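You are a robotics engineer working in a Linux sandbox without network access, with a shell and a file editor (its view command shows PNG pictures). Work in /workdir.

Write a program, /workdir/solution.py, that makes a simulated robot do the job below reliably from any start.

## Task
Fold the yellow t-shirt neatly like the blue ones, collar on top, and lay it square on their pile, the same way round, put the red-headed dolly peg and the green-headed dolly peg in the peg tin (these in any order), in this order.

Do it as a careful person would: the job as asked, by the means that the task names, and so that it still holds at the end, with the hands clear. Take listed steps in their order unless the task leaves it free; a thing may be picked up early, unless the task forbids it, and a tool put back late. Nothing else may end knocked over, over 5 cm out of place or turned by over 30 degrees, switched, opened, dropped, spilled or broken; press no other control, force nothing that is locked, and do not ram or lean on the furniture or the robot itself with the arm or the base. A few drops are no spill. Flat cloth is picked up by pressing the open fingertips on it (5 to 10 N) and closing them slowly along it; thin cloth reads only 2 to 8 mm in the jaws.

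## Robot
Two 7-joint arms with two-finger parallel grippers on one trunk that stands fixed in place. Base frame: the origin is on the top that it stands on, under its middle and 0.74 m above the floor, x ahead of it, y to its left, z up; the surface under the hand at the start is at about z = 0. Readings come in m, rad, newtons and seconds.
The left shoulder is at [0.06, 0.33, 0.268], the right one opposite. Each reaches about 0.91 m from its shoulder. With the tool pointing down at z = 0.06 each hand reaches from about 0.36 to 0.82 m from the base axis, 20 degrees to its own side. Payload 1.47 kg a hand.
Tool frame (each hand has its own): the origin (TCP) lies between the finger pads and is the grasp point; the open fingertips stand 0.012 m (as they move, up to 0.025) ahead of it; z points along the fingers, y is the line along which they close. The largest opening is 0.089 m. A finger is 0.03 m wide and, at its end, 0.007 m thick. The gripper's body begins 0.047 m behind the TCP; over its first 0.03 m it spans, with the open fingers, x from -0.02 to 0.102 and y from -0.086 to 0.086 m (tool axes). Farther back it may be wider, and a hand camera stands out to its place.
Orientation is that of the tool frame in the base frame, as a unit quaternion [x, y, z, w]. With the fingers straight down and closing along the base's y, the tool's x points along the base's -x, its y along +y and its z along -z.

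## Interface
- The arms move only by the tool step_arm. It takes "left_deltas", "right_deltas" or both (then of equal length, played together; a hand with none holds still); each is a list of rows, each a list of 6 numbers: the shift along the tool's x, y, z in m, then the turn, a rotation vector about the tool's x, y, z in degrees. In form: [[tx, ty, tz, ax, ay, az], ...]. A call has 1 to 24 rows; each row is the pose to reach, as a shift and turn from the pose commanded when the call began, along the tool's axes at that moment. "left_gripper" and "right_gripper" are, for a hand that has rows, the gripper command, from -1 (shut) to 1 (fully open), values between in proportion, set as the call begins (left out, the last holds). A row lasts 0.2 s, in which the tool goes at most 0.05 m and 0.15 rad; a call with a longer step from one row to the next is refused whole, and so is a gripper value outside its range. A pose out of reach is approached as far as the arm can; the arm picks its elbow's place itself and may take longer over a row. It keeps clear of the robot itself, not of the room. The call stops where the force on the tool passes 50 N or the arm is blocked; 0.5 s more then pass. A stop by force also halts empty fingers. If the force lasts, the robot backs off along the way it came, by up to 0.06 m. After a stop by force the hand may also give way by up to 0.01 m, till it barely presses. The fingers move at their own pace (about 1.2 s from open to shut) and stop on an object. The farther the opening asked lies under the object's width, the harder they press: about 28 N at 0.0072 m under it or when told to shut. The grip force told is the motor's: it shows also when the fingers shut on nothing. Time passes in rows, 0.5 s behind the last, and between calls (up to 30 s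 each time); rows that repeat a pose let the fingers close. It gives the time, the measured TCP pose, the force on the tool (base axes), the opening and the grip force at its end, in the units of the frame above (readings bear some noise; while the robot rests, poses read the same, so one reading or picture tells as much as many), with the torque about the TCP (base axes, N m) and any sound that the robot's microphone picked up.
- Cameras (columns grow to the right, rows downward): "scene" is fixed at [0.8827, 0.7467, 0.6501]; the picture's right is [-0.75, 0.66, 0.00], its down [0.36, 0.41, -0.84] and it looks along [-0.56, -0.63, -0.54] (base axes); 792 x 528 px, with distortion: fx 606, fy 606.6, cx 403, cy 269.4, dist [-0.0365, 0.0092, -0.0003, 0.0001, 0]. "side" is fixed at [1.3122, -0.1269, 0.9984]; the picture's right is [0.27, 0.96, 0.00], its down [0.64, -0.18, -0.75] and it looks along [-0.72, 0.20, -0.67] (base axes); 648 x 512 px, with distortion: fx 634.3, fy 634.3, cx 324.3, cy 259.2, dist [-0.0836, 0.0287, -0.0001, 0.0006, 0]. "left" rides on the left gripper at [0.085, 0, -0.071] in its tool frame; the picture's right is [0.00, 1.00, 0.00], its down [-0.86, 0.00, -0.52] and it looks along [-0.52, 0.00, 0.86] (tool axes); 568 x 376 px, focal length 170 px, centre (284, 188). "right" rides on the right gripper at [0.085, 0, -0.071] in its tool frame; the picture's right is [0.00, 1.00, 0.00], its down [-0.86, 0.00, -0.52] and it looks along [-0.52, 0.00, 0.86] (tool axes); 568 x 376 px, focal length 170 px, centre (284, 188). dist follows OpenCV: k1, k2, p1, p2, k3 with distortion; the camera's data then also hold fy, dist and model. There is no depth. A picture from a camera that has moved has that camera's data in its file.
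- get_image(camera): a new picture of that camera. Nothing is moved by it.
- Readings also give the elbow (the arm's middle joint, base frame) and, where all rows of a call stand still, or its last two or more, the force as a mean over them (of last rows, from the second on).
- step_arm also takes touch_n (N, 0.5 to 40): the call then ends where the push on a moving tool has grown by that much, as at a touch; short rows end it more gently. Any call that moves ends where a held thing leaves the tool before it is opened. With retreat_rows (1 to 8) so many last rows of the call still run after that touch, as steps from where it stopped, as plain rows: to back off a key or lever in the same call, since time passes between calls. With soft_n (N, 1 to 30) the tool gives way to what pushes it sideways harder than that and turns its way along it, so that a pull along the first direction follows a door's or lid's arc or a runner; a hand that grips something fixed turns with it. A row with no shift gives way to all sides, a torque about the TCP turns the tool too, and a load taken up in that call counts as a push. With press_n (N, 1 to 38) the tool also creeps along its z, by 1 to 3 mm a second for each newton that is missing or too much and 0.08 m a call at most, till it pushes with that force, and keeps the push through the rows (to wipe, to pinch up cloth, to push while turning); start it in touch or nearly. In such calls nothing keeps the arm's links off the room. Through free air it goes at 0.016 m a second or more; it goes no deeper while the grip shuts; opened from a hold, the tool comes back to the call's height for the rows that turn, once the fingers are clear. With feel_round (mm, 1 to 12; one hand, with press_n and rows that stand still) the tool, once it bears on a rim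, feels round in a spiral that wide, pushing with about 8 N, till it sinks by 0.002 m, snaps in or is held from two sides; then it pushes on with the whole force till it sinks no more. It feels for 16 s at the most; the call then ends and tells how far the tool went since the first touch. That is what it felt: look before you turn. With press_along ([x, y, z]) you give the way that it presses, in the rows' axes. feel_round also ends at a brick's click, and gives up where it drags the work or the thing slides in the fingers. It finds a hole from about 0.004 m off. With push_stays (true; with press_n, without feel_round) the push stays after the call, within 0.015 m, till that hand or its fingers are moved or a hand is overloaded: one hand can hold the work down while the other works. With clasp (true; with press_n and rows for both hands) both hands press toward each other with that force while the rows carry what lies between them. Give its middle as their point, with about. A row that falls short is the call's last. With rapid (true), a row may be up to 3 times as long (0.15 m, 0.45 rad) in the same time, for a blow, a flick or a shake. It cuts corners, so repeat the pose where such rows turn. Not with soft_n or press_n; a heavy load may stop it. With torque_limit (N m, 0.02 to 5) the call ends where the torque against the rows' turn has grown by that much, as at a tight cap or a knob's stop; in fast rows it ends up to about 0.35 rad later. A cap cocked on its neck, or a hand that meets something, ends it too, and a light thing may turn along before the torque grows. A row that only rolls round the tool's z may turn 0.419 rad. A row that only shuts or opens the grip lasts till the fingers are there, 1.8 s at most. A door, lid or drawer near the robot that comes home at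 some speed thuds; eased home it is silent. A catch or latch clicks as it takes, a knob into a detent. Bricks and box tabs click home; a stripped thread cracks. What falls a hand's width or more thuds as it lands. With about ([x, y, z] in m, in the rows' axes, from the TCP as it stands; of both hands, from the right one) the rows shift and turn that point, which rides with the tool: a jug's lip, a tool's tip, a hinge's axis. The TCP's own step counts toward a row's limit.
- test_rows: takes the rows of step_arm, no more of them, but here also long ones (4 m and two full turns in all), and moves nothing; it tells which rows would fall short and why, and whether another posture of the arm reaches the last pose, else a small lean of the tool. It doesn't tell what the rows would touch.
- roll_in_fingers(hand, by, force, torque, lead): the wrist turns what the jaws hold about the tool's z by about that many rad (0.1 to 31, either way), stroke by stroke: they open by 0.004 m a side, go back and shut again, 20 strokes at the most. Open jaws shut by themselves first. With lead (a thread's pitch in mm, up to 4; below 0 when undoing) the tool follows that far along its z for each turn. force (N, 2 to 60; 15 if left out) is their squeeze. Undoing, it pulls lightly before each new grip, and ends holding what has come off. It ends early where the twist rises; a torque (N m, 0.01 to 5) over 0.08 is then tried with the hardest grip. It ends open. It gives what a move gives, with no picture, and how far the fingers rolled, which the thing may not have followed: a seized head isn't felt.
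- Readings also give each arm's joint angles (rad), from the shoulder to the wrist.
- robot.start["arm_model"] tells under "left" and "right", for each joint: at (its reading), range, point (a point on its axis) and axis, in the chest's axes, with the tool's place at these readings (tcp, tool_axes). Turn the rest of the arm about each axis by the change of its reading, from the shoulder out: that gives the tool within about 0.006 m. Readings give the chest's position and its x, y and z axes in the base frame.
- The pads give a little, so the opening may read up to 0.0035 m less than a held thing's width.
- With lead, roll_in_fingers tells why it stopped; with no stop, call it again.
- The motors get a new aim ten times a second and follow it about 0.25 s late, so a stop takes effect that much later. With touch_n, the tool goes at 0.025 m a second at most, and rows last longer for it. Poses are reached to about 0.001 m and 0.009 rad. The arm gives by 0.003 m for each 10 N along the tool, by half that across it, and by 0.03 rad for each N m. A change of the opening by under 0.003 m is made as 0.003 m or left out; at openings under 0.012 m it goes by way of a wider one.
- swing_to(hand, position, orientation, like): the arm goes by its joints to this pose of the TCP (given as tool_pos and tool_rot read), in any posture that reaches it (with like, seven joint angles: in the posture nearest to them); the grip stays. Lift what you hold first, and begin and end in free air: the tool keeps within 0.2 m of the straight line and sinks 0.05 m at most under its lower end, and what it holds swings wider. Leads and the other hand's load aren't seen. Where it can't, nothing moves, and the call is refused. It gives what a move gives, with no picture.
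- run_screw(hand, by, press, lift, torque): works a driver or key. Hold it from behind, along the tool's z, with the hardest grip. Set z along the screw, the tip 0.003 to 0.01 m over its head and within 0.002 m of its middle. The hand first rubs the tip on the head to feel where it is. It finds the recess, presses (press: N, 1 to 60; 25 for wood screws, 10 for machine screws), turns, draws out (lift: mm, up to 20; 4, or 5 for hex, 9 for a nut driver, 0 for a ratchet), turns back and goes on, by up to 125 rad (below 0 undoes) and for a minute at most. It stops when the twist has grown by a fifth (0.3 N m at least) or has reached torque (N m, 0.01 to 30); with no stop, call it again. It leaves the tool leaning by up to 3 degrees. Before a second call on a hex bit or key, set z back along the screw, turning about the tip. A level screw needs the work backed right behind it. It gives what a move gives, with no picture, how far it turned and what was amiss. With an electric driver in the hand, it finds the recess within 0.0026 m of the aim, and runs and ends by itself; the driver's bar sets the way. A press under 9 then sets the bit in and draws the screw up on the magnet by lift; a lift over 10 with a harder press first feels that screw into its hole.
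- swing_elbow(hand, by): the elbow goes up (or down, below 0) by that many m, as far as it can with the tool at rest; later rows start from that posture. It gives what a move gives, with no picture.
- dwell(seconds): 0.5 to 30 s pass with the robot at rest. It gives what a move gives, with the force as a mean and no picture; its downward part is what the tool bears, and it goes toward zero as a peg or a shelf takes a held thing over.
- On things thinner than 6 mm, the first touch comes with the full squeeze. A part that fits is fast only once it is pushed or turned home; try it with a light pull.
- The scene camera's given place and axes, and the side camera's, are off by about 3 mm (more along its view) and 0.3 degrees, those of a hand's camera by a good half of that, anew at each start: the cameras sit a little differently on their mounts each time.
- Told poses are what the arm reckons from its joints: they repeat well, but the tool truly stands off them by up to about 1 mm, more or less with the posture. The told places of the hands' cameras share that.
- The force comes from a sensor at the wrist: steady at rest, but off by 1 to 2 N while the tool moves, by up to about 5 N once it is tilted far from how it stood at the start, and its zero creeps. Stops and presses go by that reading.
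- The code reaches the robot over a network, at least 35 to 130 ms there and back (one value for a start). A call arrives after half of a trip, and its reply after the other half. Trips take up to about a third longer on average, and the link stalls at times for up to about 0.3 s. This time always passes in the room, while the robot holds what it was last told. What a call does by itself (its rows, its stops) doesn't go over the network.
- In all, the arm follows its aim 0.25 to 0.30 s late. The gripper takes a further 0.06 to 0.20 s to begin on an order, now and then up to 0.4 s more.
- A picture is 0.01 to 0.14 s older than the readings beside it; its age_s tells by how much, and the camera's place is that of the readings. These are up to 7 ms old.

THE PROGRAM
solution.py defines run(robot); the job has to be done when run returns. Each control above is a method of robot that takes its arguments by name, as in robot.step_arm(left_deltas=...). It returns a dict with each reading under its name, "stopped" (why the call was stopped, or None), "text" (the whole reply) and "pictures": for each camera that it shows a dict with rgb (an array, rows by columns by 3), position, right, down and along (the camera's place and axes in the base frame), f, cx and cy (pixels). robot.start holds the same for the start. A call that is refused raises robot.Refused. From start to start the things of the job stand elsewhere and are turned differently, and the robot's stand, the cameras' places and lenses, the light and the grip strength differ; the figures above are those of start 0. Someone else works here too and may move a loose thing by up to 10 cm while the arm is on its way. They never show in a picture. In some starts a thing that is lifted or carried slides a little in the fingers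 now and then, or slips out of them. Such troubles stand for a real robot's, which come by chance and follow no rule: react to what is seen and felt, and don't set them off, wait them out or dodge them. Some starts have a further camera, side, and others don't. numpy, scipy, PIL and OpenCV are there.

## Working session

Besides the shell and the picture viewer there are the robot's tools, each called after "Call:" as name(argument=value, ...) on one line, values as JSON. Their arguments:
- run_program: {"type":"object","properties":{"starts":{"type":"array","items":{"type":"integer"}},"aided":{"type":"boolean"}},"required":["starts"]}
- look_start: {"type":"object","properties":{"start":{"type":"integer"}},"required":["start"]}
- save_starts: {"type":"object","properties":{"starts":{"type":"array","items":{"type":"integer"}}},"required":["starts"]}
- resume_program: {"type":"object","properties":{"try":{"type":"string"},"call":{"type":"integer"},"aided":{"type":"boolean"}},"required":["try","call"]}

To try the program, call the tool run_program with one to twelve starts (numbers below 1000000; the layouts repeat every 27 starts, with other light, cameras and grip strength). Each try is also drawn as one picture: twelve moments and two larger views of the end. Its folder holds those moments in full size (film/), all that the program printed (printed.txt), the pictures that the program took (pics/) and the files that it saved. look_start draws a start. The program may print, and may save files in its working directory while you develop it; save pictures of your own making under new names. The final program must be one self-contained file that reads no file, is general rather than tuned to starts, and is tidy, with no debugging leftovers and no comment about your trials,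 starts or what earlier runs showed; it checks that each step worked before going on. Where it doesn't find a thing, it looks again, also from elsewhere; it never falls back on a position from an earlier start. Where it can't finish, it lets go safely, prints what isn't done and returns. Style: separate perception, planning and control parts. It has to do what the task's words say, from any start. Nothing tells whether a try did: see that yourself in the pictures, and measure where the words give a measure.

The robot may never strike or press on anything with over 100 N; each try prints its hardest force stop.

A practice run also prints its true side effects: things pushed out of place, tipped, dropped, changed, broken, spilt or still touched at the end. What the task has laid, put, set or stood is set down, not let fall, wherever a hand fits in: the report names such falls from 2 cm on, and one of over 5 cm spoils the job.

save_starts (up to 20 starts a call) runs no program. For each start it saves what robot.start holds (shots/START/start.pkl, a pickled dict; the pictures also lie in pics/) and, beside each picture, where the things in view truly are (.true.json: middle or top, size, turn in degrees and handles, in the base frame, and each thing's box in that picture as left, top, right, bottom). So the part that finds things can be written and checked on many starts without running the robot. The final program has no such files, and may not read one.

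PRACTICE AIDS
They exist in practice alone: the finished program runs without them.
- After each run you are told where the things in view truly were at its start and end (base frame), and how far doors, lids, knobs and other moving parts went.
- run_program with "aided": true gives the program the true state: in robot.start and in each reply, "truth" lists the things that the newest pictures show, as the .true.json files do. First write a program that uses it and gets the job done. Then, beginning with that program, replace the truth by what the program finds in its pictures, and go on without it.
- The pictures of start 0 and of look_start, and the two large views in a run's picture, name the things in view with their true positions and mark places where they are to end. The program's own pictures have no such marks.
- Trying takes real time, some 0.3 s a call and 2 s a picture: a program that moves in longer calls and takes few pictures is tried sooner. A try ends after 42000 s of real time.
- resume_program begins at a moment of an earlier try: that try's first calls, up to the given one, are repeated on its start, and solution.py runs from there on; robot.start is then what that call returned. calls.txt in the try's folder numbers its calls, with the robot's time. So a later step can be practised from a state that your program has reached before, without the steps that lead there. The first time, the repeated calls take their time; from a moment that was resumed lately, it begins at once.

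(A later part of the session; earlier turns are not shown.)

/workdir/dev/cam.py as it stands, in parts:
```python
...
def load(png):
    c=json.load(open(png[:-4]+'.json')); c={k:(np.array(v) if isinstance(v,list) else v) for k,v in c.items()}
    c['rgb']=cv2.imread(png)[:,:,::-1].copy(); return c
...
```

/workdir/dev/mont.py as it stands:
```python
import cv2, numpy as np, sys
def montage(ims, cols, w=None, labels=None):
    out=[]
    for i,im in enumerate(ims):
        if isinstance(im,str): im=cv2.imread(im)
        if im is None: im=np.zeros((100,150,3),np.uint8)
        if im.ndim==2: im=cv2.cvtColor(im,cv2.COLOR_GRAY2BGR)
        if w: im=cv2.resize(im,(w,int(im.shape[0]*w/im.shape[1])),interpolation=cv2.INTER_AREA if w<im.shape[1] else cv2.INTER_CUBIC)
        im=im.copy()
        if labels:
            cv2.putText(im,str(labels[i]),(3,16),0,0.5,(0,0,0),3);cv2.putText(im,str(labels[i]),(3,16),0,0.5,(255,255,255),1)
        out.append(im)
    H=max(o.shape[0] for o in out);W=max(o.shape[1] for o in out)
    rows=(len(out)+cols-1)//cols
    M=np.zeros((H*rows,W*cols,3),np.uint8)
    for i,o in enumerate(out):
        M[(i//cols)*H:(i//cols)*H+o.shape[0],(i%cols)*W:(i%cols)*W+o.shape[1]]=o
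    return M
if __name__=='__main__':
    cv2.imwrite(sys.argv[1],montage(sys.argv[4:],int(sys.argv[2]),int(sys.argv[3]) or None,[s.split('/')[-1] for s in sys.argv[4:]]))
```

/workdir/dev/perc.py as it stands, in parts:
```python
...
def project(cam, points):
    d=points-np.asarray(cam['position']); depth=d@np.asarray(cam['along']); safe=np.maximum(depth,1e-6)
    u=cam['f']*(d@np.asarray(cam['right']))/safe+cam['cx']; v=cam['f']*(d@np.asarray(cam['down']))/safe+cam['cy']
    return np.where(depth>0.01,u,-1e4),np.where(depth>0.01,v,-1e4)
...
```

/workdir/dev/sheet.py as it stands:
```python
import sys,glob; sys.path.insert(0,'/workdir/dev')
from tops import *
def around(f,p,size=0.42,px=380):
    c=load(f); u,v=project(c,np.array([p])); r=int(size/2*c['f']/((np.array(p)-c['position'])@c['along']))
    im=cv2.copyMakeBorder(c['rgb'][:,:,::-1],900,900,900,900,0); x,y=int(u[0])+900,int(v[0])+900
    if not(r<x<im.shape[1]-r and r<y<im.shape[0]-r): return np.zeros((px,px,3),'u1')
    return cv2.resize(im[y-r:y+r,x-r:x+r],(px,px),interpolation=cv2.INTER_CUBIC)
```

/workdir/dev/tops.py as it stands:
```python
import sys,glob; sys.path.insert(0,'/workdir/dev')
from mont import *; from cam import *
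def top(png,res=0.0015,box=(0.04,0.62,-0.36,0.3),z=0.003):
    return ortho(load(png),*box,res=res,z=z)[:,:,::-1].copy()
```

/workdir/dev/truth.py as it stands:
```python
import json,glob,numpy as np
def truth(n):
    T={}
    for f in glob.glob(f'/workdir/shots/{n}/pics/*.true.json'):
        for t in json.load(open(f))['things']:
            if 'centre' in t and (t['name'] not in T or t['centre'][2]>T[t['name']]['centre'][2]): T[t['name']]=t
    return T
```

View /workdir/tmp/a.png

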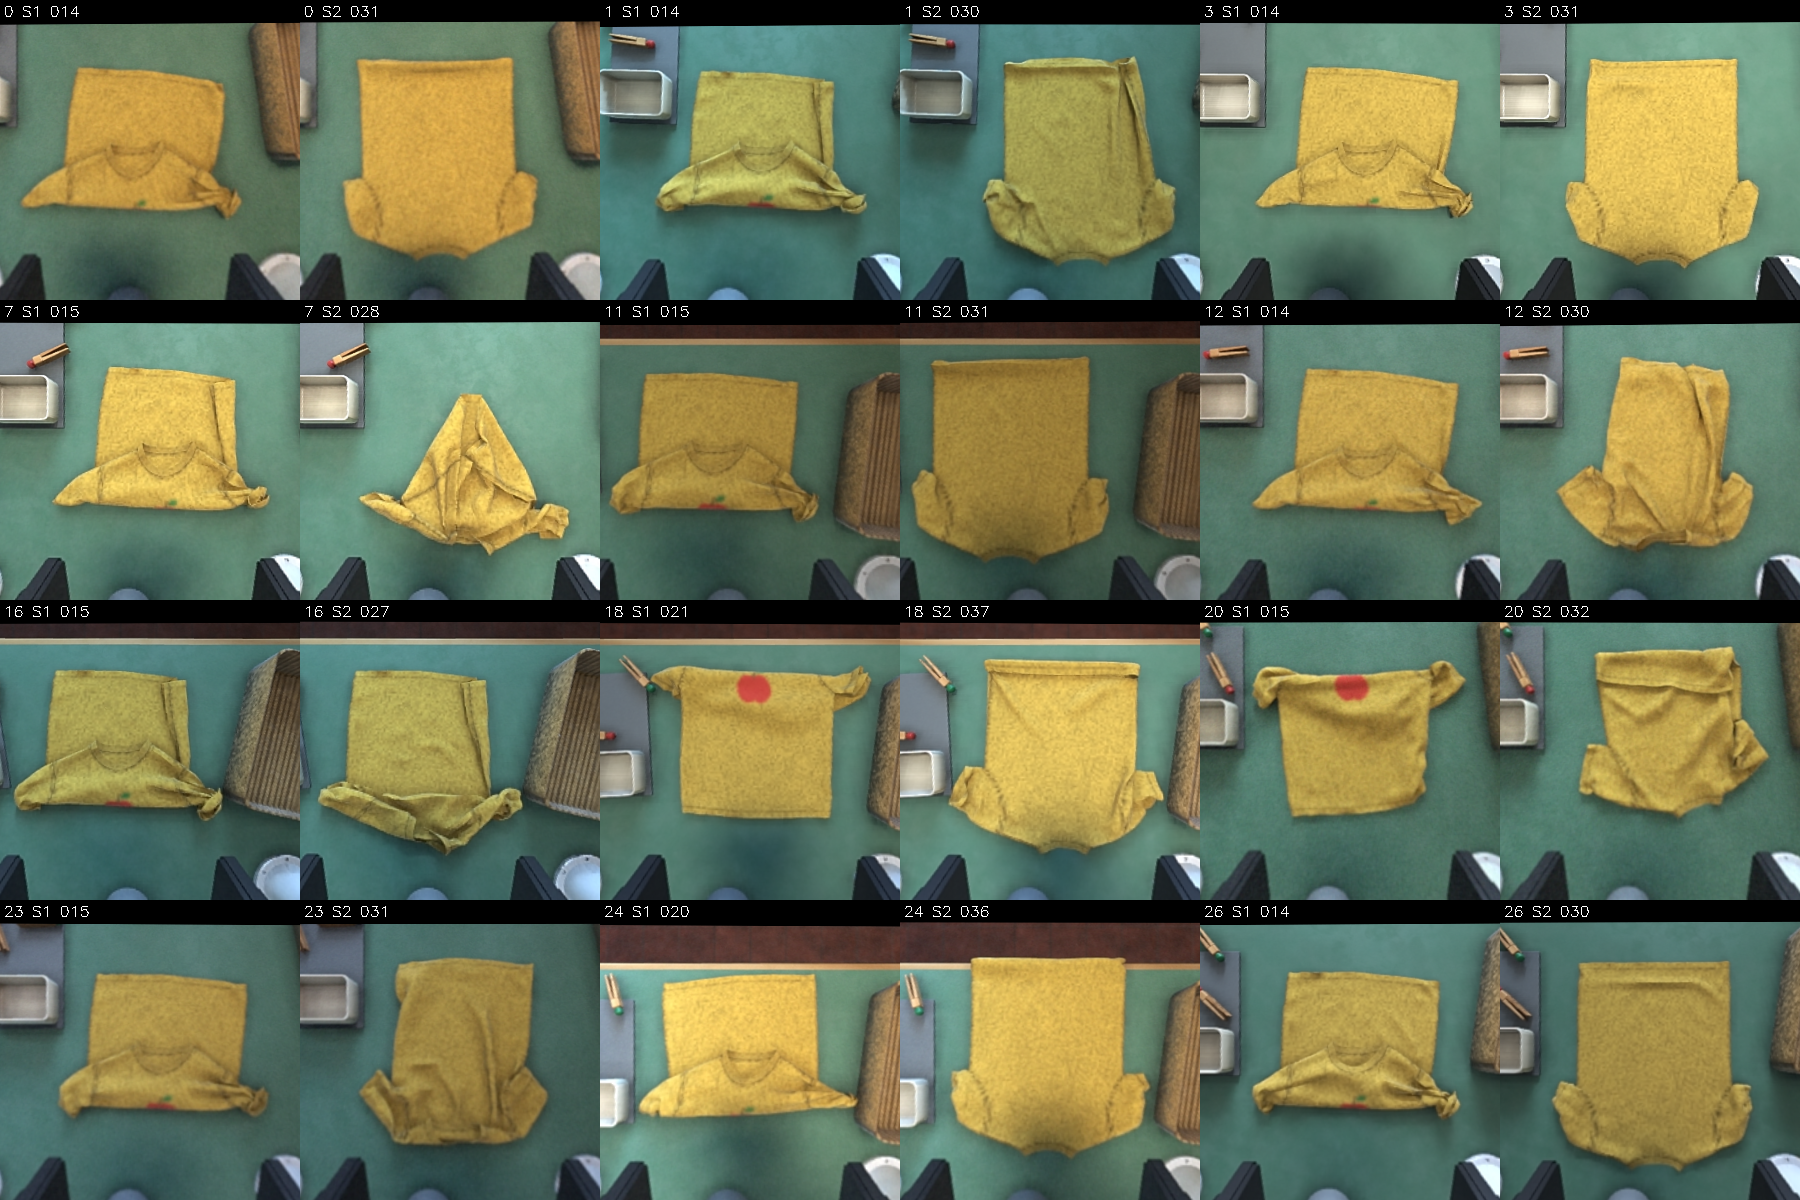

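```bash
cd /workdir; python - <<'E'
import sys; sys.path.insert(0,'dev')
from truth import *
T=truth(0); print(list(T))
for n in range(27):
    T=truth(n)
    def g(k,m=2):
        t=[v for q,v in T.items() if k in q]
        return (' '.join(f'{x:6.3f}' for x in t[0]['centre'][:m])+f" {t[0].get('yaw',0):4.0f}") if t else '   ---             '
    print(f'{n:2d} bask',g('basket'),'| board',g('peg board'),'| pile',g('blue'),'| heap',g('yellow')[:13],'| red',g('red',3),'| gr',g('green',3))
E
```

```text
['yellow t-shirt', 'red-headed dolly peg', 'green-headed dolly peg', 'folded blue t-shirt', 'linen board', 'peg tin', 'peg board']
 0 bask    ---              | board  0.520  0.305   90 | pile  0.519  0.510   91 | heap  0.316 -0.126 | red  0.562  0.356  0.016   39 | gr  0.612  0.286  0.016    4
 1 bask    ---              | board  0.529  0.174   88 | pile  0.519  0.410   91 | heap  0.424 -0.191 | red  0.565  0.193  0.016  -98 | gr  0.656  0.233  0.016  -29
 2 bask  0.384 -0.399  165 | board  0.370  0.255   90 | pile  0.393  0.456   87 | heap  0.242 -0.102 | red  0.369  0.268  0.016  -71 | gr  0.457  0.231  0.016   38
 3 bask    ---              | board  0.520  0.205   90 | pile  0.519  0.410   91 | heap  0.316 -0.238 | red  0.571  0.290  0.008    6 | gr  0.651  0.165  0.016  178
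 4 bask    ---              | board  0.522  0.195   91 | pile  0.519  0.410   91 | heap  0.345 -0.257 | red  0.548  0.221  0.016   79 | gr  0.605  0.111  0.008   14
 5 bask  0.343 -0.408  174 | board  0.370  0.255   90 | pile  0.398  0.452   93 | heap  0.242 -0.190 | red  0.438  0.195  0.016  -62 | gr  0.409  0.266  0.016 -175
 6 bask  0.383 -0.406  177 | board  0.370  0.255   90 | pile  0.363  0.462   93 | heap  0.284 -0.137 | red  0.400  0.264  0.016   43 | gr  0.496  0.245  0.016  179
 7 bask  0.501 -0.476  178 | board  0.520  0.205   90 | pile  0.567  0.405   94 | heap  0.433 -0.224 | red  0.536  0.162  0.016  115 | gr  0.647  0.122  0.014   92
 8 bask    ---              | board  0.523  0.188   89 | pile  0.508  0.411   91 | heap  0.410 -0.223 | red  0.543  0.188  0.016   95 | gr  0.644  0.207  0.016 -160
 9 bask    ---              | board  0.370  0.255   90 | pile  0.398  0.448   90 | heap  0.257 -0.143 | red  0.406  0.253  0.016  102 | gr  0.484  0.248  0.016   57
10 bask  0.409 -0.355  178 | board  0.420  0.305   90 | pile  0.434  0.512   88 | heap  0.297 -0.102 | red  0.428  0.249  0.016  -98 | gr  0.561  0.274  0.014  127
11 bask    ---              | board  0.377  0.342   94 | pile  0.366  0.560   88 | heap  0.202 -0.002 | red  0.393  0.326  0.016  120 | gr  0.502  0.308  0.016  135
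12 bask    ---              | board  0.520  0.205   90 | pile  0.531  0.405   93 | heap  0.425 -0.161 | red  0.540  0.205  0.016   96 | gr  0.641  0.194  0.016 -129
13 bask    ---              | board  0.520  0.205   90 | pile  0.519  0.410   91 | heap  0.333 -0.140 | red  0.564  0.163  0.016  -92 | gr  0.655  0.227  0.015  137
14 bask    ---              | board  0.530  0.194   87 | pile  0.526  0.404   93 | heap  0.412 -0.185 | red  0.555  0.172  0.016  -96 | gr  0.658  0.129  0.016  -12
15 bask    ---              | board  0.470  0.255   90 | pile  0.480  0.461   89 | heap  0.327 -0.177 | red  0.490  0.255  0.016   96 | gr  0.579  0.292  0.016  153
16 bask    ---              | board  0.381  0.333   99 | pile  0.425  0.556   94 | heap  0.233 -0.073 | red  0.439  0.276  0.016  177 | gr  0.401  0.363  0.016 -116
17 bask  0.509 -0.479  175 | board  0.528  0.188   86 | pile  0.519  0.410   91 | heap  0.410 -0.171 | red  0.524  0.125  0.016  -89 | gr  0.593  0.211  0.016 -104
18 bask    ---              | board  0.373  0.234   93 | pile  0.369  0.460   91 | heap  0.270 -0.176 | red  0.372  0.274  0.016  -92 | gr  0.496  0.180  0.016 -137
19 bask    ---              | board    ---              | pile  0.524  0.410   94 | heap  0.307 -0.222 | red  0.644  0.200  0.016 -130 | gr  0.618  0.112  0.008   -3
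20 bask    ---              | board  0.472  0.247   90 | pile  0.494  0.457   96 | heap  0.275 -0.120 | red  0.497  0.217  0.016 -152 | gr  0.612  0.262  0.014 -149
21 bask    ---              | board  0.523  0.172   93 | pile  0.519  0.410   91 | heap  0.426 -0.224 | red  0.568  0.140  0.016   48 | gr  0.641  0.162  0.016   80
22 bask    ---              | board  0.482  0.239   85 | pile  0.492  0.460   88 | heap  0.307 -0.180 | red  0.483  0.205  0.016   67 | gr  0.585  0.257  0.016   89
23 bask    ---              | board  0.520  0.205   90 | pile  0.519  0.410   91 | heap  0.337 -0.196 | red  0.589  0.267  0.016   21 | gr  0.608  0.180  0.016  -87
24 bask    ---              | board  0.320  0.265   90 | pile  0.329  0.502   92 | heap  0.180 -0.033 | red  0.360  0.306  0.016  163 | gr  0.457  0.230  0.015 -161
25 bask  0.474 -0.436 -179 | board  0.475  0.223   94 | pile  0.469  0.460   91 | heap  0.255 -0.184 | red  0.495  0.224  0.016  100 | gr  0.598  0.272  0.016 -143
26 bask    ---              | board  0.420  0.255   90 | pile  0.413  0.460   89 | heap  0.303 -0.112 | red  0.439  0.236  0.016   47 | gr  0.559  0.242  0.015 -139
```

Call:
run_program(starts=[39,40,41,42,43,44,45,46,47,48,49,50], aided=true)

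```text
start 39: the program ran to its end; ended at 17 s after 15 calls; force stops 0; side effects: none; picture: runs/012_start39/film.png
truly, at the start (base frame, m): yellow t-shirt middle [0.425, -0.161, 0.032], its own corners (two of the hem, then the upper outer ends) [[0.39, -0.089, 0.001], [0.425, -0.153, 0.001], [0.352, -0.245, 0.001], [0.475, -0.08, 0.001]], the middle of its top edge [0.436, -0.247, 0.005], 21% lying open; red-headed dolly peg middle [0.54, 0.205, 0.016], turned 96.0 degrees; peg tin top [0.442, 0.205, 0.012], turned 90.0 degrees; green-headed dolly peg middle [0.641, 0.194, 0.016], turned -129.0 degrees; peg tin middle [0.442, 0.205, 0.031], turned 90.0 degrees; peg board middle [0.52, 0.205, 0.004], turned 90.0 degrees; folded blue t-shirt middle [0.531, 0.405, 0.039], turned 93.0 degrees; folded blue t-shirt middle [0.53, 0.412, 0.018], turned 90.0 degrees; linen board middle [0.532, 0.41, 0.004], turned 92.0 degrees
truly, at the end (base frame, m): yellow t-shirt middle [0.425, -0.161, 0.032], its own corners (two of the hem, then the upper outer ends) [[0.39, -0.089, 0.001], [0.425, -0.153, 0.001], [0.352, -0.245, 0.001], [0.475, -0.08, 0.001]], the middle of its top edge [0.436, -0.247, 0.005], 21% lying open; red-headed dolly peg middle [0.54, 0.205, 0.016], turned 96.0 degrees; peg tin top [0.442, 0.205, 0.012], turned 90.0 degrees; green-headed dolly peg middle [0.641, 0.194, 0.016], turned -129.0 degrees; peg tin middle [0.442, 0.205, 0.031], turned 90.0 degrees; peg board middle [0.52, 0.205, 0.004], turned 90.0 degrees; folded blue t-shirt middle [0.531, 0.405, 0.039], turned 93.0 degrees; folded blue t-shirt middle [0.53, 0.412, 0.018], turned 90.0 degrees; linen board middle [0.532, 0.41, 0.004], turned 92.0 degrees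; ironing basket middle [0.547, -0.486, 0.04], turned 177.0 degrees

start 40: the program ran to its end; ended at 17 s after 15 calls; force stops 0; side effects: none; picture: runs/012_start40/film.png
truly, at the start (base frame, m): yellow t-shirt middle [0.334, -0.14, 0.032], its own corners (two of the hem, then the upper outer ends) [[0.32, -0.061, 0.001], [0.336, -0.133, 0.001], [0.24, -0.2, 0.001], [0.404, -0.076, 0.001]], the middle of its top edge [0.32, -0.226, 0.005], 21% lying open; red-headed dolly peg middle [0.564, 0.163, 0.016], turned -92.0 degrees; peg tin top [0.442, 0.205, 0.012], turned 90.0 degrees; green-headed dolly peg middle [0.654, 0.227, 0.015], turned 137.0 degrees; folded blue t-shirt middle [0.519, 0.41, 0.039], turned 91.0 degrees; peg tin middle [0.442, 0.205, 0.031], turned 90.0 degrees
truly, at the end (base frame, m): yellow t-shirt middle [0.334, -0.14, 0.032], its own corners (two of the hem, then the upper outer ends) [[0.32, -0.061, 0.001], [0.336, -0.133, 0.001], [0.24, -0.2, 0.001], [0.404, -0.076, 0.001]], the middle of its top edge [0.32, -0.226, 0.005], 21% lying open; red-headed dolly peg middle [0.564, 0.163, 0.016], turned -92.0 degrees; peg tin top [0.442, 0.205, 0.012], turned 90.0 degrees; green-headed dolly peg middle [0.654, 0.227, 0.015], turned 137.0 degrees; peg tin middle [0.442, 0.205, 0.031], turned 90.0 degrees; peg board middle [0.52, 0.205, 0.004], turned 90.0 degrees; folded blue t-shirt middle [0.519, 0.41, 0.039], turned 91.0 degrees; folded blue t-shirt middle [0.52, 0.419, 0.018], turned 89.0 degrees; linen board middle [0.52, 0.415, 0.004], turned 90.0 degrees

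start 41: the program ran to its end; ended at 16 s after 15 calls; force stops 0; side effects: none; picture: runs/012_start41/film.png
truly, at the start (base frame, m): yellow t-shirt middle [0.412, -0.185, 0.032], its own corners (two of the hem, then the upper outer ends) [[0.395, -0.107, 0.001], [0.414, -0.178, 0.001], [0.321, -0.249, 0.001], [0.48, -0.119, 0.001]], the middle of its top edge [0.402, -0.272, 0.005], 21% lying open; red-headed dolly peg middle [0.555, 0.172, 0.016], turned -96.0 degrees; peg tin top [0.452, 0.199, 0.012], turned 87.0 degrees; green-headed dolly peg middle [0.658, 0.129, 0.016], turned -12.0 degrees; peg tin middle [0.452, 0.199, 0.031], turned 87.0 degrees; peg board middle [0.53, 0.194, 0.004], turned 87.0 degrees; folded blue t-shirt middle [0.526, 0.404, 0.039], turned 93.0 degrees; folded blue t-shirt middle [0.525, 0.411, 0.018], turned 91.0 degrees; linen board middle [0.527, 0.409, 0.004], turned 92.0 degrees; ironing basket middle [0.541, -0.462, 0.04], turned -171.0 degrees
truly, at the end (base frame, m): yellow t-shirt middle [0.412, -0.185, 0.032], its own corners (two of the hem, then the upper outer ends) [[0.395, -0.107, 0.001], [0.414, -0.178, 0.001], [0.321, -0.249, 0.001], [0.48, -0.119, 0.001]], the middle of its top edge [0.402, -0.272, 0.005], 21% lying open; red-headed dolly peg middle [0.555, 0.172, 0.016], turned -96.0 degrees; peg tin top [0.452, 0.199, 0.012], turned 87.0 degrees; green-headed dolly peg middle [0.658, 0.129, 0.016], turned -12.0 degrees; peg tin middle [0.452, 0.199, 0.031], turned 87.0 degrees; peg board middle [0.53, 0.194, 0.004], turned 87.0 degrees; folded blue t-shirt middle [0.526, 0.404, 0.039], turned 93.0 degrees; folded blue t-shirt middle [0.525, 0.411, 0.018], turned 91.0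 degrees; linen board middle [0.527, 0.409, 0.004], turned 92.0 degrees; ironing basket middle [0.541, -0.462, 0.04], turned -171.0 degrees

start 42: the program ran to its end; ended at 15 s after 15 calls; force stops 0; side effects: none; picture: runs/012_start42/film.png
truly, at the start (base frame, m): yellow t-shirt middle [0.327, -0.177, 0.032], its own corners (two of the hem, then the upper outer ends) [[0.301, -0.102, 0.001], [0.328, -0.17, 0.001], [0.244, -0.252, 0.001], [0.386, -0.103, 0.001]], the middle of its top edge [0.327, -0.264, 0.005], 21% lying open; red-headed dolly peg middle [0.49, 0.255, 0.016], turned 96.0 degrees; peg tin top [0.392, 0.255, 0.012], turned 90.0 degrees; green-headed dolly peg middle [0.579, 0.292, 0.016], turned 153.0 degrees; peg tin middle [0.392, 0.255, 0.031], turned 90.0 degrees; folded blue t-shirt middle [0.48, 0.461, 0.039], turned 89.0 degrees; peg board middle [0.47, 0.255, 0.004], turned 90.0 degrees; folded blue t-shirt middle [0.481, 0.471, 0.018], turned 86.0 degrees; linen board middle [0.481, 0.466, 0.004], turned 88.0 degrees
truly, at the end (base frame, m): yellow t-shirt middle [0.327, -0.177, 0.032], its own corners (two of the hem, then the upper outer ends) [[0.301, -0.102, 0.001], [0.328, -0.17, 0.001], [0.244, -0.252, 0.001], [0.386, -0.103, 0.001]], the middle of its top edge [0.327, -0.264, 0.005], 21% lying open; red-headed dolly peg middle [0.49, 0.255, 0.016], turned 96.0 degrees; peg tin top [0.392, 0.255, 0.012], turned 90.0 degrees; green-headed dolly peg middle [0.579, 0.292, 0.016], turned 153.0 degrees; peg tin middle [0.392, 0.255, 0.031], turned 90.0 degrees; peg board middle [0.47, 0.255, 0.004], turned 90.0 degrees; folded blue t-shirt middle [0.48, 0.461, 0.039], turned 89.0 degrees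; folded blue t-shirt middle [0.481, 0.471, 0.018], turned 86.0 degrees; linen board middle [0.481, 0.466, 0.004], turned 88.0 degrees; ironing basket middle [0.448, -0.461, 0.04], turned 177.0 degrees

start 43: the program ran to its end; ended at 17 s after 15 calls; force stops 0; side effects: none; picture: runs/012_start43/film.png
truly, at the start (base frame, m): yellow t-shirt middle [0.233, -0.073, 0.032], its own corners (two of the hem, then the upper outer ends) [[0.211, 0.004, 0.001], [0.235, -0.065, 0.001], [0.147, -0.143, 0.001], [0.296, -0.002, 0.001]], the middle of its top edge [0.229, -0.16, 0.005], 20% lying open; red-headed dolly peg middle [0.439, 0.276, 0.016], turned 177.0 degrees; peg tin top [0.304, 0.322, 0.012], turned 99.0 degrees; green-headed dolly peg middle [0.401, 0.363, 0.016], turned -116.0 degrees; peg tin middle [0.304, 0.322, 0.031], turned 99.0 degrees; folded blue t-shirt middle [0.425, 0.556, 0.039], turned 94.0 degrees; peg board middle [0.381, 0.333, 0.004], turned 99.0 degrees; folded blue t-shirt middle [0.423, 0.562, 0.018], turned 92.0 degrees; linen board middle [0.426, 0.561, 0.004], turned 93.0 degrees
truly, at the end (base frame, m): yellow t-shirt middle [0.233, -0.073, 0.032], its own corners (two of the hem, then the upper outer ends) [[0.211, 0.004, 0.001], [0.235, -0.065, 0.001], [0.147, -0.143, 0.001], [0.296, -0.002, 0.001]], the middle of its top edge [0.229, -0.16, 0.005], 20% lying open; red-headed dolly peg middle [0.439, 0.276, 0.016], turned 177.0 degrees; peg tin top [0.304, 0.322, 0.012], turned 99.0 degrees; green-headed dolly peg middle [0.401, 0.363, 0.016], turned -116.0 degrees; peg tin middle [0.304, 0.322, 0.031], turned 99.0 degrees; peg board middle [0.381, 0.333, 0.004], turned 99.0 degrees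; folded blue t-shirt middle [0.425, 0.556, 0.039], turned 94.0 degrees; folded blue t-shirt middle [0.423, 0.562, 0.018], turned 92.0 degrees; linen board middle [0.426, 0.561, 0.004], turned 93.0 degrees; ironing basket middle [0.358, -0.332, 0.04], turned 167.0 degrees

start 44: the program ran to its end; ended at 19 s after 15 calls; force stops 0; side effects: none; picture: runs/012_start44/film.png
truly, at the start (base frame, m): yellow t-shirt middle [0.41, -0.171, 0.032], its own corners (two of the hem, then the upper outer ends) [[0.407, -0.091, 0.001], [0.414, -0.164, 0.001], [0.31, -0.219, 0.001], [0.488, -0.116, 0.001]], the middle of its top edge [0.387, -0.255, 0.005], 21% lying open; red-headed dolly peg middle [0.524, 0.125, 0.016], turned -89.0 degrees; peg tin top [0.45, 0.194, 0.012], turned 86.0 degrees; green-headed dolly peg middle [0.593, 0.211, 0.016], turned -104.0 degrees; peg tin middle [0.45, 0.194, 0.031], turned 86.0 degrees; peg board middle [0.528, 0.188, 0.004], turned 86.0 degrees; folded blue t-shirt middle [0.519, 0.41, 0.039], turned 91.0 degrees; folded blue t-shirt middle [0.52, 0.419, 0.018], turned 89.0 degrees; linen board middle [0.52, 0.415, 0.004], turned 90.0 degrees; ironing basket middle [0.509, -0.479, 0.04], turned 175.0 degrees
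truly, at the end (base frame, m): yellow t-shirt middle [0.41, -0.171, 0.032], its own corners (two of the hem, then the upper outer ends) [[0.407, -0.091, 0.001], [0.414, -0.164, 0.001], [0.31, -0.219, 0.001], [0.488, -0.116, 0.001]], the middle of its top edge [0.387, -0.255, 0.005], 21% lying open; red-headed dolly peg middle [0.524, 0.125, 0.016], turned -89.0 degrees; peg tin top [0.45, 0.194, 0.012], turned 86.0 degrees; green-headed dolly peg middle [0.593, 0.211, 0.016], turned -104.0 degrees; peg tin middle [0.45, 0.194, 0.031], turned 86.0 degrees; peg board middle [0.528, 0.188, 0.004], turned 86.0 degrees; folded blue t-shirt middle [0.519, 0.41, 0.039], turned 91.0 degrees; folded blue t-shirt middle [0.52, 0.419, 0.018], turned 89.0 degrees; linen board middle [0.52, 0.415, 0.004], turned 90.0 degrees; ironing basket middle [0.509, -0.479, 0.04], turned 175.0 degrees

start 45: the program ran to its end; ended at 17 s after 15 calls; force stops 0; side effects: none; picture: runs/012_start45/film.png
truly, at the start (base frame, m): yellow t-shirt middle [0.27, -0.176, 0.032], its own corners (two of the hem, then the upper outer ends) [[0.263, -0.097, 0.001], [0.274, -0.17, 0.001], [0.173, -0.23, 0.001], [0.345, -0.118, 0.001]], the middle of its top edge [0.251, -0.261, 0.005], 21% lying open; red-headed dolly peg middle [0.372, 0.274, 0.016], turned -92.0 degrees; peg tin top [0.295, 0.23, 0.012], turned 93.0 degrees; green-headed dolly peg middle [0.496, 0.18, 0.016], turned -137.0 degrees; peg tin middle [0.295, 0.23, 0.031], turned 93.0 degrees; peg board middle [0.373, 0.234, 0.004], turned 93.0 degrees; folded blue t-shirt middle [0.369, 0.46, 0.039], turned 91.0 degrees; folded blue t-shirt middle [0.369, 0.469, 0.018], turned 89.0 degrees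; linen board middle [0.37, 0.465, 0.004], turned 90.0 degrees
truly, at the end (base frame, m): yellow t-shirt middle [0.27, -0.176, 0.032], its own corners (two of the hem, then the upper outer ends) [[0.263, -0.097, 0.001], [0.274, -0.17, 0.001], [0.173, -0.23, 0.001], [0.345, -0.118, 0.001]], the middle of its top edge [0.251, -0.261, 0.005], 21% lying open; red-headed dolly peg middle [0.372, 0.274, 0.016], turned -92.0 degrees; peg tin top [0.295, 0.23, 0.012], turned 93.0 degrees; green-headed dolly peg middle [0.496, 0.18, 0.016], turned -137.0 degrees; peg tin middle [0.295, 0.23, 0.031], turned 93.0 degrees; peg board middle [0.373, 0.234, 0.004], turned 93.0 degrees; folded blue t-shirt middle [0.369, 0.46, 0.039], turned 91.0 degrees; folded blue t-shirt middle [0.369, 0.469, 0.018], turned 89.0 degrees; linen board middle [0.37, 0.465, 0.004], turned 90.0 degrees; ironing basket middle [0.333, -0.418, 0.04], turned 172.0 degrees

start 46: the program ran to its end; ended at 17 s after 15 calls; force stops 0; side effects: none; picture: runs/012_start46/film.png
truly, at the start (base frame, m): yellow t-shirt middle [0.307, -0.222, 0.032], its own corners (two of the hem, then the upper outer ends) [[0.323, -0.144, 0.001], [0.313, -0.216, 0.001], [0.199, -0.245, 0.001], [0.396, -0.188, 0.001]], the middle of its top edge [0.264, -0.298, 0.005], 21% lying open; red-headed dolly peg middle [0.644, 0.2, 0.016], turned -130.0 degrees; peg tin top [0.442, 0.205, 0.012], turned 90.0 degrees; green-headed dolly peg middle [0.618, 0.112, 0.008], turned -3.0 degrees; folded blue t-shirt middle [0.524, 0.41, 0.039], turned 94.0 degrees; folded blue t-shirt middle [0.522, 0.416, 0.018], turned 91.0 degrees; linen board middle [0.525, 0.415, 0.004], turned 93.0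 degrees
truly, at the end (base frame, m): yellow t-shirt middle [0.307, -0.222, 0.032], its own corners (two of the hem, then the upper outer ends) [[0.323, -0.144, 0.001], [0.313, -0.216, 0.001], [0.199, -0.245, 0.001], [0.396, -0.188, 0.001]], the middle of its top edge [0.264, -0.298, 0.005], 21% lying open; red-headed dolly peg middle [0.644, 0.2, 0.016], turned -130.0 degrees; peg tin top [0.442, 0.205, 0.012], turned 90.0 degrees; green-headed dolly peg middle [0.618, 0.112, 0.008], turned -3.0 degrees; peg tin middle [0.442, 0.205, 0.031], turned 90.0 degrees; peg board middle [0.52, 0.205, 0.004], turned 90.0 degrees; folded blue t-shirt middle [0.524, 0.41, 0.039], turned 94.0 degrees; folded blue t-shirt middle [0.522, 0.416, 0.018], turned 91.0 degrees; linen board middle [0.525, 0.415, 0.004], turned 93.0 degrees; ironing basket middle [0.535, -0.459, 0.04], turned 176.0 degrees

start 47: the program ran to its end; ended at 15 s after 15 calls; force stops 0; side effects: none; picture: runs/012_start47/film.png
truly, at the start (base frame, m): yellow t-shirt middle [0.275, -0.12, 0.032], its own corners (two of the hem, then the upper outer ends) [[0.25, -0.045, 0.001], [0.276, -0.113, 0.001], [0.191, -0.194, 0.001], [0.335, -0.047, 0.001]], the middle of its top edge [0.274, -0.207, 0.005], 21% lying open; red-headed dolly peg middle [0.497, 0.217, 0.016], turned -152.0 degrees; peg tin top [0.394, 0.247, 0.012], turned 90.0 degrees; green-headed dolly peg middle [0.612, 0.262, 0.014], turned -149.0 degrees; peg tin middle [0.394, 0.247, 0.031], turned 90.0 degrees; peg board middle [0.472, 0.247, 0.004], turned 90.0 degrees; folded blue t-shirt middle [0.494, 0.457, 0.039], turned 96.0 degrees
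truly, at the end (base frame, m): yellow t-shirt middle [0.275, -0.12, 0.032], its own corners (two of the hem, then the upper outer ends) [[0.25, -0.045, 0.001], [0.276, -0.113, 0.001], [0.191, -0.194, 0.001], [0.335, -0.047, 0.001]], the middle of its top edge [0.274, -0.207, 0.005], 21% lying open; red-headed dolly peg middle [0.497, 0.217, 0.016], turned -152.0 degrees; peg tin top [0.394, 0.247, 0.012], turned 90.0 degrees; green-headed dolly peg middle [0.612, 0.262, 0.014], turned -149.0 degrees; peg tin middle [0.394, 0.247, 0.031], turned 90.0 degrees; peg board middle [0.472, 0.247, 0.004], turned 90.0 degrees; folded blue t-shirt middle [0.494, 0.457, 0.039], turned 96.0 degrees; folded blue t-shirt middle [0.492, 0.462, 0.018], turned 93.0 degrees; linen board middle [0.495, 0.462, 0.004], turned 95.0 degrees

start 48: the program ran to its end; ended at 17 s after 15 calls; force stops 0; side effects: none; picture: runs/012_start48/film.png
truly, at the start (base frame, m): yellow t-shirt middle [0.426, -0.224, 0.032], its own corners (two of the hem, then the upper outer ends) [[0.443, -0.146, 0.001], [0.431, -0.219, 0.001], [0.317, -0.245, 0.001], [0.516, -0.192, 0.001]], the middle of its top edge [0.382, -0.299, 0.005], 21% lying open; red-headed dolly peg middle [0.568, 0.14, 0.016], turned 48.0 degrees; peg tin top [0.445, 0.168, 0.012], turned 93.0 degrees; green-headed dolly peg middle [0.641, 0.162, 0.016], turned 80.0 degrees; peg tin middle [0.445, 0.168, 0.031], turned 93.0 degrees; peg board middle [0.523, 0.172, 0.004], turned 93.0 degrees; folded blue t-shirt middle [0.519, 0.41, 0.039], turned 91.0 degrees
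truly, at the end (base frame, m): yellow t-shirt middle [0.426, -0.224, 0.032], its own corners (two of the hem, then the upper outer ends) [[0.443, -0.146, 0.001], [0.431, -0.219, 0.001], [0.317, -0.245, 0.001], [0.516, -0.192, 0.001]], the middle of its top edge [0.382, -0.299, 0.005], 21% lying open; red-headed dolly peg middle [0.568, 0.14, 0.016], turned 48.0 degrees; peg tin top [0.445, 0.168, 0.012], turned 93.0 degrees; green-headed dolly peg middle [0.641, 0.162, 0.016], turned 80.0 degrees; peg tin middle [0.445, 0.168, 0.031], turned 93.0 degrees; peg board middle [0.523, 0.172, 0.004], turned 93.0 degrees; folded blue t-shirt middle [0.519, 0.41, 0.039], turned 91.0 degrees; folded blue t-shirt middle [0.52, 0.419, 0.018], turned 89.0 degrees; linen board middle [0.52, 0.415, 0.004], turned 90.0 degrees; ironing basket middle [0.524, -0.512, 0.04], turned -178.0 degrees

start 49: the program ran to its end; ended at 17 s after 15 calls; force stops 0; side effects: none; picture: runs/012_start49/film.png
truly, at the start (base frame, m): yellow t-shirt middle [0.307, -0.18, 0.032], its own corners (two of the hem, then the upper outer ends) [[0.313, -0.101, 0.001], [0.311, -0.174, 0.001], [0.202, -0.216, 0.001], [0.391, -0.136, 0.001]], the middle of its top edge [0.273, -0.26, 0.005], 21% lying open; red-headed dolly peg middle [0.483, 0.205, 0.016], turned 67.0 degrees; peg tin top [0.405, 0.246, 0.012], turned 85.0 degrees; green-headed dolly peg middle [0.585, 0.257, 0.016], turned 89.0 degrees; peg tin middle [0.405, 0.246, 0.031], turned 85.0 degrees; peg board middle [0.482, 0.239, 0.004], turned 85.0 degrees; folded blue t-shirt middle [0.492, 0.46, 0.039], turned 88.0 degrees; ironing basket middle [0.477, -0.437, 0.04], turned 179.0 degrees
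truly, at the end (base frame, m): yellow t-shirt middle [0.307, -0.18, 0.032], its own corners (two of the hem, then the upper outer ends) [[0.313, -0.101, 0.001], [0.311, -0.174, 0.001], [0.202, -0.216, 0.001], [0.391, -0.136, 0.001]], the middle of its top edge [0.273, -0.26, 0.005], 21% lying open; red-headed dolly peg middle [0.483, 0.205, 0.016], turned 67.0 degrees; peg tin top [0.405, 0.246, 0.012], turned 85.0 degrees; green-headed dolly peg middle [0.585, 0.257, 0.016], turned 89.0 degrees; peg tin middle [0.405, 0.246, 0.031], turned 85.0 degrees; peg board middle [0.482, 0.239, 0.004], turned 85.0 degrees; folded blue t-shirt middle [0.492, 0.46, 0.039], turned 88.0 degrees; folded blue t-shirt middle [0.493, 0.471, 0.018], turned 86.0 degrees; linen board middle [0.493, 0.465, 0.004], turned 87.0 degrees; ironing basket middle [0.477, -0.437, 0.04], turned 179.0 degrees

start 50: the program ran to its end; ended at 16 s after 15 calls; force stops 0; side effects: none; picture: runs/012_start50/film.png
truly, at the start (base frame, m): yellow t-shirt middle [0.337, -0.196, 0.032], its own corners (two of the hem, then the upper outer ends) [[0.367, -0.123, 0.001], [0.343, -0.192, 0.001], [0.226, -0.2, 0.001], [0.43, -0.179, 0.001]], the middle of its top edge [0.281, -0.263, 0.005], 20% lying open; red-headed dolly peg middle [0.589, 0.267, 0.016], turned 21.0 degrees; peg tin top [0.442, 0.205, 0.012], turned 90.0 degrees; green-headed dolly peg middle [0.608, 0.18, 0.016], turned -87.0 degrees; peg tin middle [0.442, 0.205, 0.031], turned 90.0 degrees; peg board middle [0.52, 0.205, 0.004], turned 90.0 degrees; folded blue t-shirt middle [0.519, 0.41, 0.039], turned 91.0 degrees; folded blue t-shirt middle [0.52, 0.418, 0.018], turned 89.0 degrees;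 linen board middle [0.52, 0.415, 0.004], turned 90.0 degrees
truly, at the end (base frame, m): yellow t-shirt middle [0.337, -0.196, 0.032], its own corners (two of the hem, then the upper outer ends) [[0.367, -0.123, 0.001], [0.343, -0.192, 0.001], [0.226, -0.2, 0.001], [0.43, -0.179, 0.001]], the middle of its top edge [0.281, -0.263, 0.005], 20% lying open; red-headed dolly peg middle [0.589, 0.267, 0.016], turned 21.0 degrees; peg tin top [0.442, 0.205, 0.012], turned 90.0 degrees; green-headed dolly peg middle [0.608, 0.18, 0.016], turned -87.0 degrees; peg tin middle [0.442, 0.205, 0.031], turned 90.0 degrees; peg board middle [0.52, 0.205, 0.004], turned 90.0 degrees; folded blue t-shirt middle [0.519, 0.41, 0.039], turned 91.0 degrees; folded blue t-shirt middle [0.52, 0.418, 0.018], turned 89.0 degrees; linen board middle [0.52, 0.415, 0.004], turned 90.0 degrees; ironing basket middle [0.526, -0.473, 0.04], turned -169.0 degrees
```

Call:
run_program(starts=[51,52,53], aided=true)

```text
start 51: the program ran to its end; ended at 17 s after 15 calls; force stops 0; side effects: none; picture: runs/013_start51/film.png
truly, at the start (base frame, m): yellow t-shirt middle [0.18, -0.033, 0.032], its own corners (two of the hem, then the upper outer ends) [[0.184, 0.047, 0.001], [0.184, -0.026, 0.001], [0.075, -0.071, 0.001], [0.263, 0.013, 0.001]], the middle of its top edge [0.148, -0.114, 0.005], 21% lying open; red-headed dolly peg middle [0.36, 0.307, 0.016], turned 163.0 degrees; peg tin top [0.242, 0.265, 0.012], turned 90.0 degrees; green-headed dolly peg middle [0.457, 0.23, 0.015], turned -161.0 degrees; folded blue t-shirt middle [0.329, 0.502, 0.039], turned 92.0 degrees; folded blue t-shirt middle [0.329, 0.51, 0.018], turned 90.0 degrees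; linen board middle [0.33, 0.507, 0.004], turned 91.0 degrees; peg board middle [0.32, 0.265, 0.004], turned 90.0 degrees; peg tin middle [0.242, 0.265, 0.031], turned 90.0 degrees
truly, at the end (base frame, m): yellow t-shirt middle [0.18, -0.033, 0.032], its own corners (two of the hem, then the upper outer ends) [[0.184, 0.047, 0.001], [0.184, -0.026, 0.001], [0.075, -0.071, 0.001], [0.263, 0.013, 0.001]], the middle of its top edge [0.148, -0.114, 0.005], 21% lying open; red-headed dolly peg middle [0.36, 0.307, 0.016], turned 163.0 degrees; peg tin top [0.242, 0.265, 0.012], turned 90.0 degrees; green-headed dolly peg middle [0.457, 0.23, 0.015], turned -161.0 degrees; peg tin middle [0.242, 0.265, 0.031], turned 90.0 degrees; peg board middle [0.32, 0.265, 0.004], turned 90.0 degrees; folded blue t-shirt middle [0.329, 0.502, 0.039], turned 92.0 degrees; folded blue t-shirt middle [0.329, 0.51, 0.018], turned 90.0 degrees; linen board middle [0.33, 0.507, 0.004], turned 91.0 degrees

start 52: the program ran to its end; ended at 18 s after 15 calls; force stops 0; side effects: none; picture: runs/013_start52/film.png
truly, at the start (base frame, m): yellow t-shirt middle [0.254, -0.184, 0.032], its own corners (two of the hem, then the upper outer ends) [[0.28, -0.109, 0.001], [0.26, -0.179, 0.001], [0.144, -0.193, 0.001], [0.347, -0.162, 0.001]], the middle of its top edge [0.202, -0.254, 0.005], 21% lying open; red-headed dolly peg middle [0.495, 0.224, 0.016], turned 100.0 degrees; peg tin top [0.397, 0.218, 0.012], turned 94.0 degrees; green-headed dolly peg middle [0.598, 0.272, 0.016], turned -143.0 degrees; peg tin middle [0.397, 0.218, 0.031], turned 94.0 degrees; peg board middle [0.475, 0.223, 0.004], turned 94.0 degrees; folded blue t-shirt middle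 [0.469, 0.46, 0.039], turned 91.0 degrees
truly, at the end (base frame, m): yellow t-shirt middle [0.254, -0.184, 0.032], its own corners (two of the hem, then the upper outer ends) [[0.28, -0.109, 0.001], [0.26, -0.179, 0.001], [0.144, -0.193, 0.001], [0.347, -0.162, 0.001]], the middle of its top edge [0.202, -0.254, 0.005], 21% lying open; red-headed dolly peg middle [0.495, 0.224, 0.016], turned 100.0 degrees; peg tin top [0.397, 0.218, 0.012], turned 94.0 degrees; green-headed dolly peg middle [0.598, 0.272, 0.016], turned -143.0 degrees; peg tin middle [0.397, 0.218, 0.031], turned 94.0 degrees; peg board middle [0.475, 0.223, 0.004], turned 94.0 degrees; folded blue t-shirt middle [0.469, 0.46, 0.039], turned 91.0 degrees; folded blue t-shirt middle [0.47, 0.468, 0.018], turned 89.0 degrees; linen board middle [0.47, 0.465, 0.004], turned 90.0 degrees; ironing basket middle [0.474, -0.436, 0.04], turned -179.0 degrees

start 53: the program ran to its end; ended at 16 s after 15 calls; force stops 0; side effects: none; picture: runs/013_start53/film.png
truly, at the start (base frame, m): yellow t-shirt middle [0.303, -0.112, 0.032], its own corners (two of the hem, then the upper outer ends) [[0.28, -0.035, 0.001], [0.304, -0.104, 0.001], [0.217, -0.183, 0.001], [0.365, -0.04, 0.001]], the middle of its top edge [0.3, -0.199, 0.005], 21% lying open; red-headed dolly peg middle [0.439, 0.236, 0.016], turned 47.0 degrees; peg tin top [0.342, 0.255, 0.012], turned 90.0 degrees; green-headed dolly peg middle [0.559, 0.242, 0.015], turned -139.0 degrees; peg tin middle [0.342, 0.255, 0.031], turned 90.0 degrees; peg board middle [0.42, 0.255, 0.004], turned 90.0 degrees; folded blue t-shirt middle [0.413, 0.46, 0.039], turned 89.0 degrees; folded blue t-shirt middle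 [0.414, 0.47, 0.018], turned 86.0 degrees; linen board middle [0.414, 0.465, 0.004], turned 87.0 degrees
truly, at the end (base frame, m): yellow t-shirt middle [0.303, -0.112, 0.032], its own corners (two of the hem, then the upper outer ends) [[0.28, -0.035, 0.001], [0.304, -0.104, 0.001], [0.217, -0.183, 0.001], [0.365, -0.04, 0.001]], the middle of its top edge [0.3, -0.199, 0.005], 21% lying open; red-headed dolly peg middle [0.439, 0.236, 0.016], turned 47.0 degrees; peg tin top [0.342, 0.255, 0.012], turned 90.0 degrees; green-headed dolly peg middle [0.559, 0.242, 0.015], turned -139.0 degrees; peg tin middle [0.342, 0.255, 0.031], turned 90.0 degrees; peg board middle [0.42, 0.255, 0.004], turned 90.0 degrees; folded blue t-shirt middle [0.413, 0.46, 0.039], turned 89.0 degrees; folded blue t-shirt middle [0.414, 0.47, 0.018], turned 86.0 degrees; linen board middle [0.414, 0.465, 0.004], turned 87.0 degrees; ironing basket middle [0.432, -0.422, 0.04], turned 172.0 degrees
```

```bash
cd /workdir
cat > dev/data.py <<'E'
import sys,glob,json; sys.path.insert(0,'/workdir/dev')
from tops import *
def run_of(L): return glob.glob(f'/workdir/runs/01[123]_start{L+27}')[0]
def T_of(L): return json.load(open(run_of(L)+'/T.json'))
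def pic(L,name): return load(run_of(L)+'/pics/'+name+'.png')
E
python - <<'E'
import sys; sys.path.insert(0,'dev')
from data import *
ims=[]
for L in range(27):
    im=top(run_of(L)+'/pics/004_right.png',res=0.0034,box=(-0.02,0.74,-0.5,0.34),z=0.0)
    for x in np.arange(0,0.75,0.1): im[int((x+0.02)/0.0034),::4]=255
    for y in np.arange(-0.4,0.31,0.1): im[::4,int((y+0.5)/0.0034)]=255
    ims.append(im[::-1,::-1])
cv2.imwrite('tmp/a.png',montage(ims,7,labels=list(range(27))))
E
```

```text
(no output)
```

View /workdir/tmp/a.png

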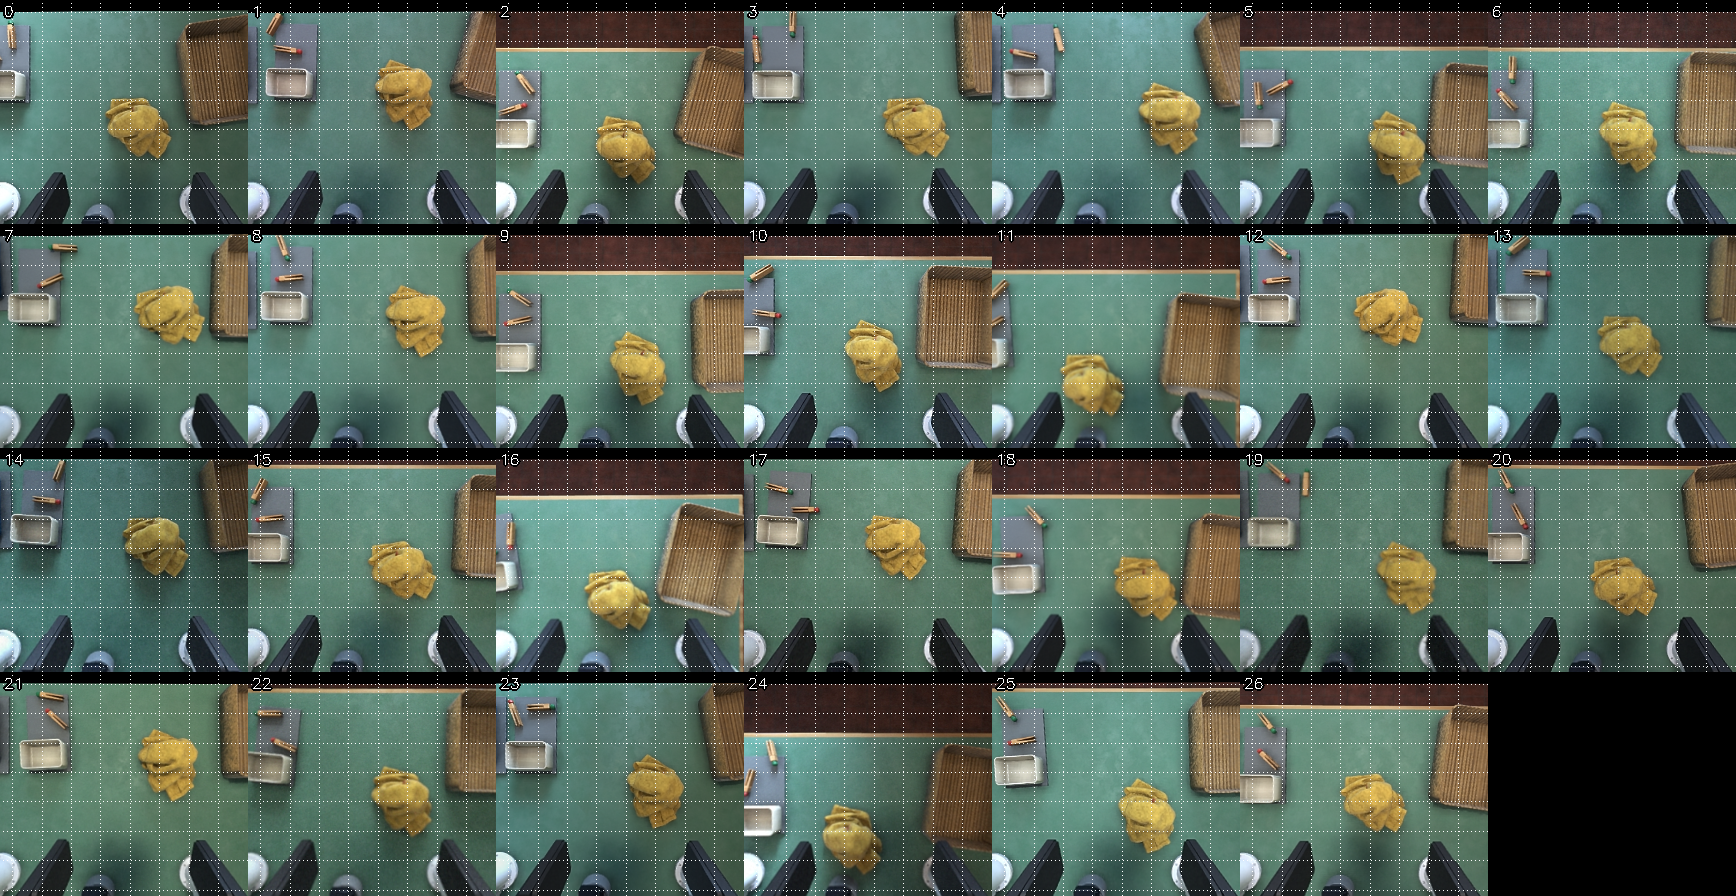

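```bash
cd /workdir; python - <<'E'
import sys; sys.path.insert(0,'dev')
from data import *
c=pic(2,'017_left')
# camera in tool frame
ct=dict(c); ct['position']=np.array([0.085,0,-0.071]); ct['right']=np.array([0,1.,0]); ct['down']=np.array([-0.857,0,-0.515]); ct['along']=np.array([-0.515,0,0.857])
Y,Z=np.meshgrid(np.arange(-0.09,0.09,0.00025),np.arange(-0.07,0.04,0.00025))
u,v=project(ct,np.dstack([np.full_like(Y,0.015),Y,Z]))
im=cv2.remap(c['rgb'],u.astype('f4'),v.astype('f4'),cv2.INTER_CUBIC)[:,:,::-1]
im=(255*(im/255.)**0.6).astype('u1').copy()
for k in range(0,im.shape[0],40): im[k,::3]=(0,0,255); cv2.putText(im,f'{-70+k//4}',(0,k+12),0,0.4,(0,255,255),1)
for k in range(0,im.shape[1],40): im[::3,k]=(0,0,255); cv2.putText(im,f'{-90+k//4}',(k,435),0,0.4,(0,255,255),1)
from sheet import around
b=around('runs/010_start26/pics/081_side.png',[0.49,-0.05,0.1],0.36,440)
cv2.imwrite('tmp/a.png',np.hstack([im[:440],b]))
E
```

```text
(no output)
```

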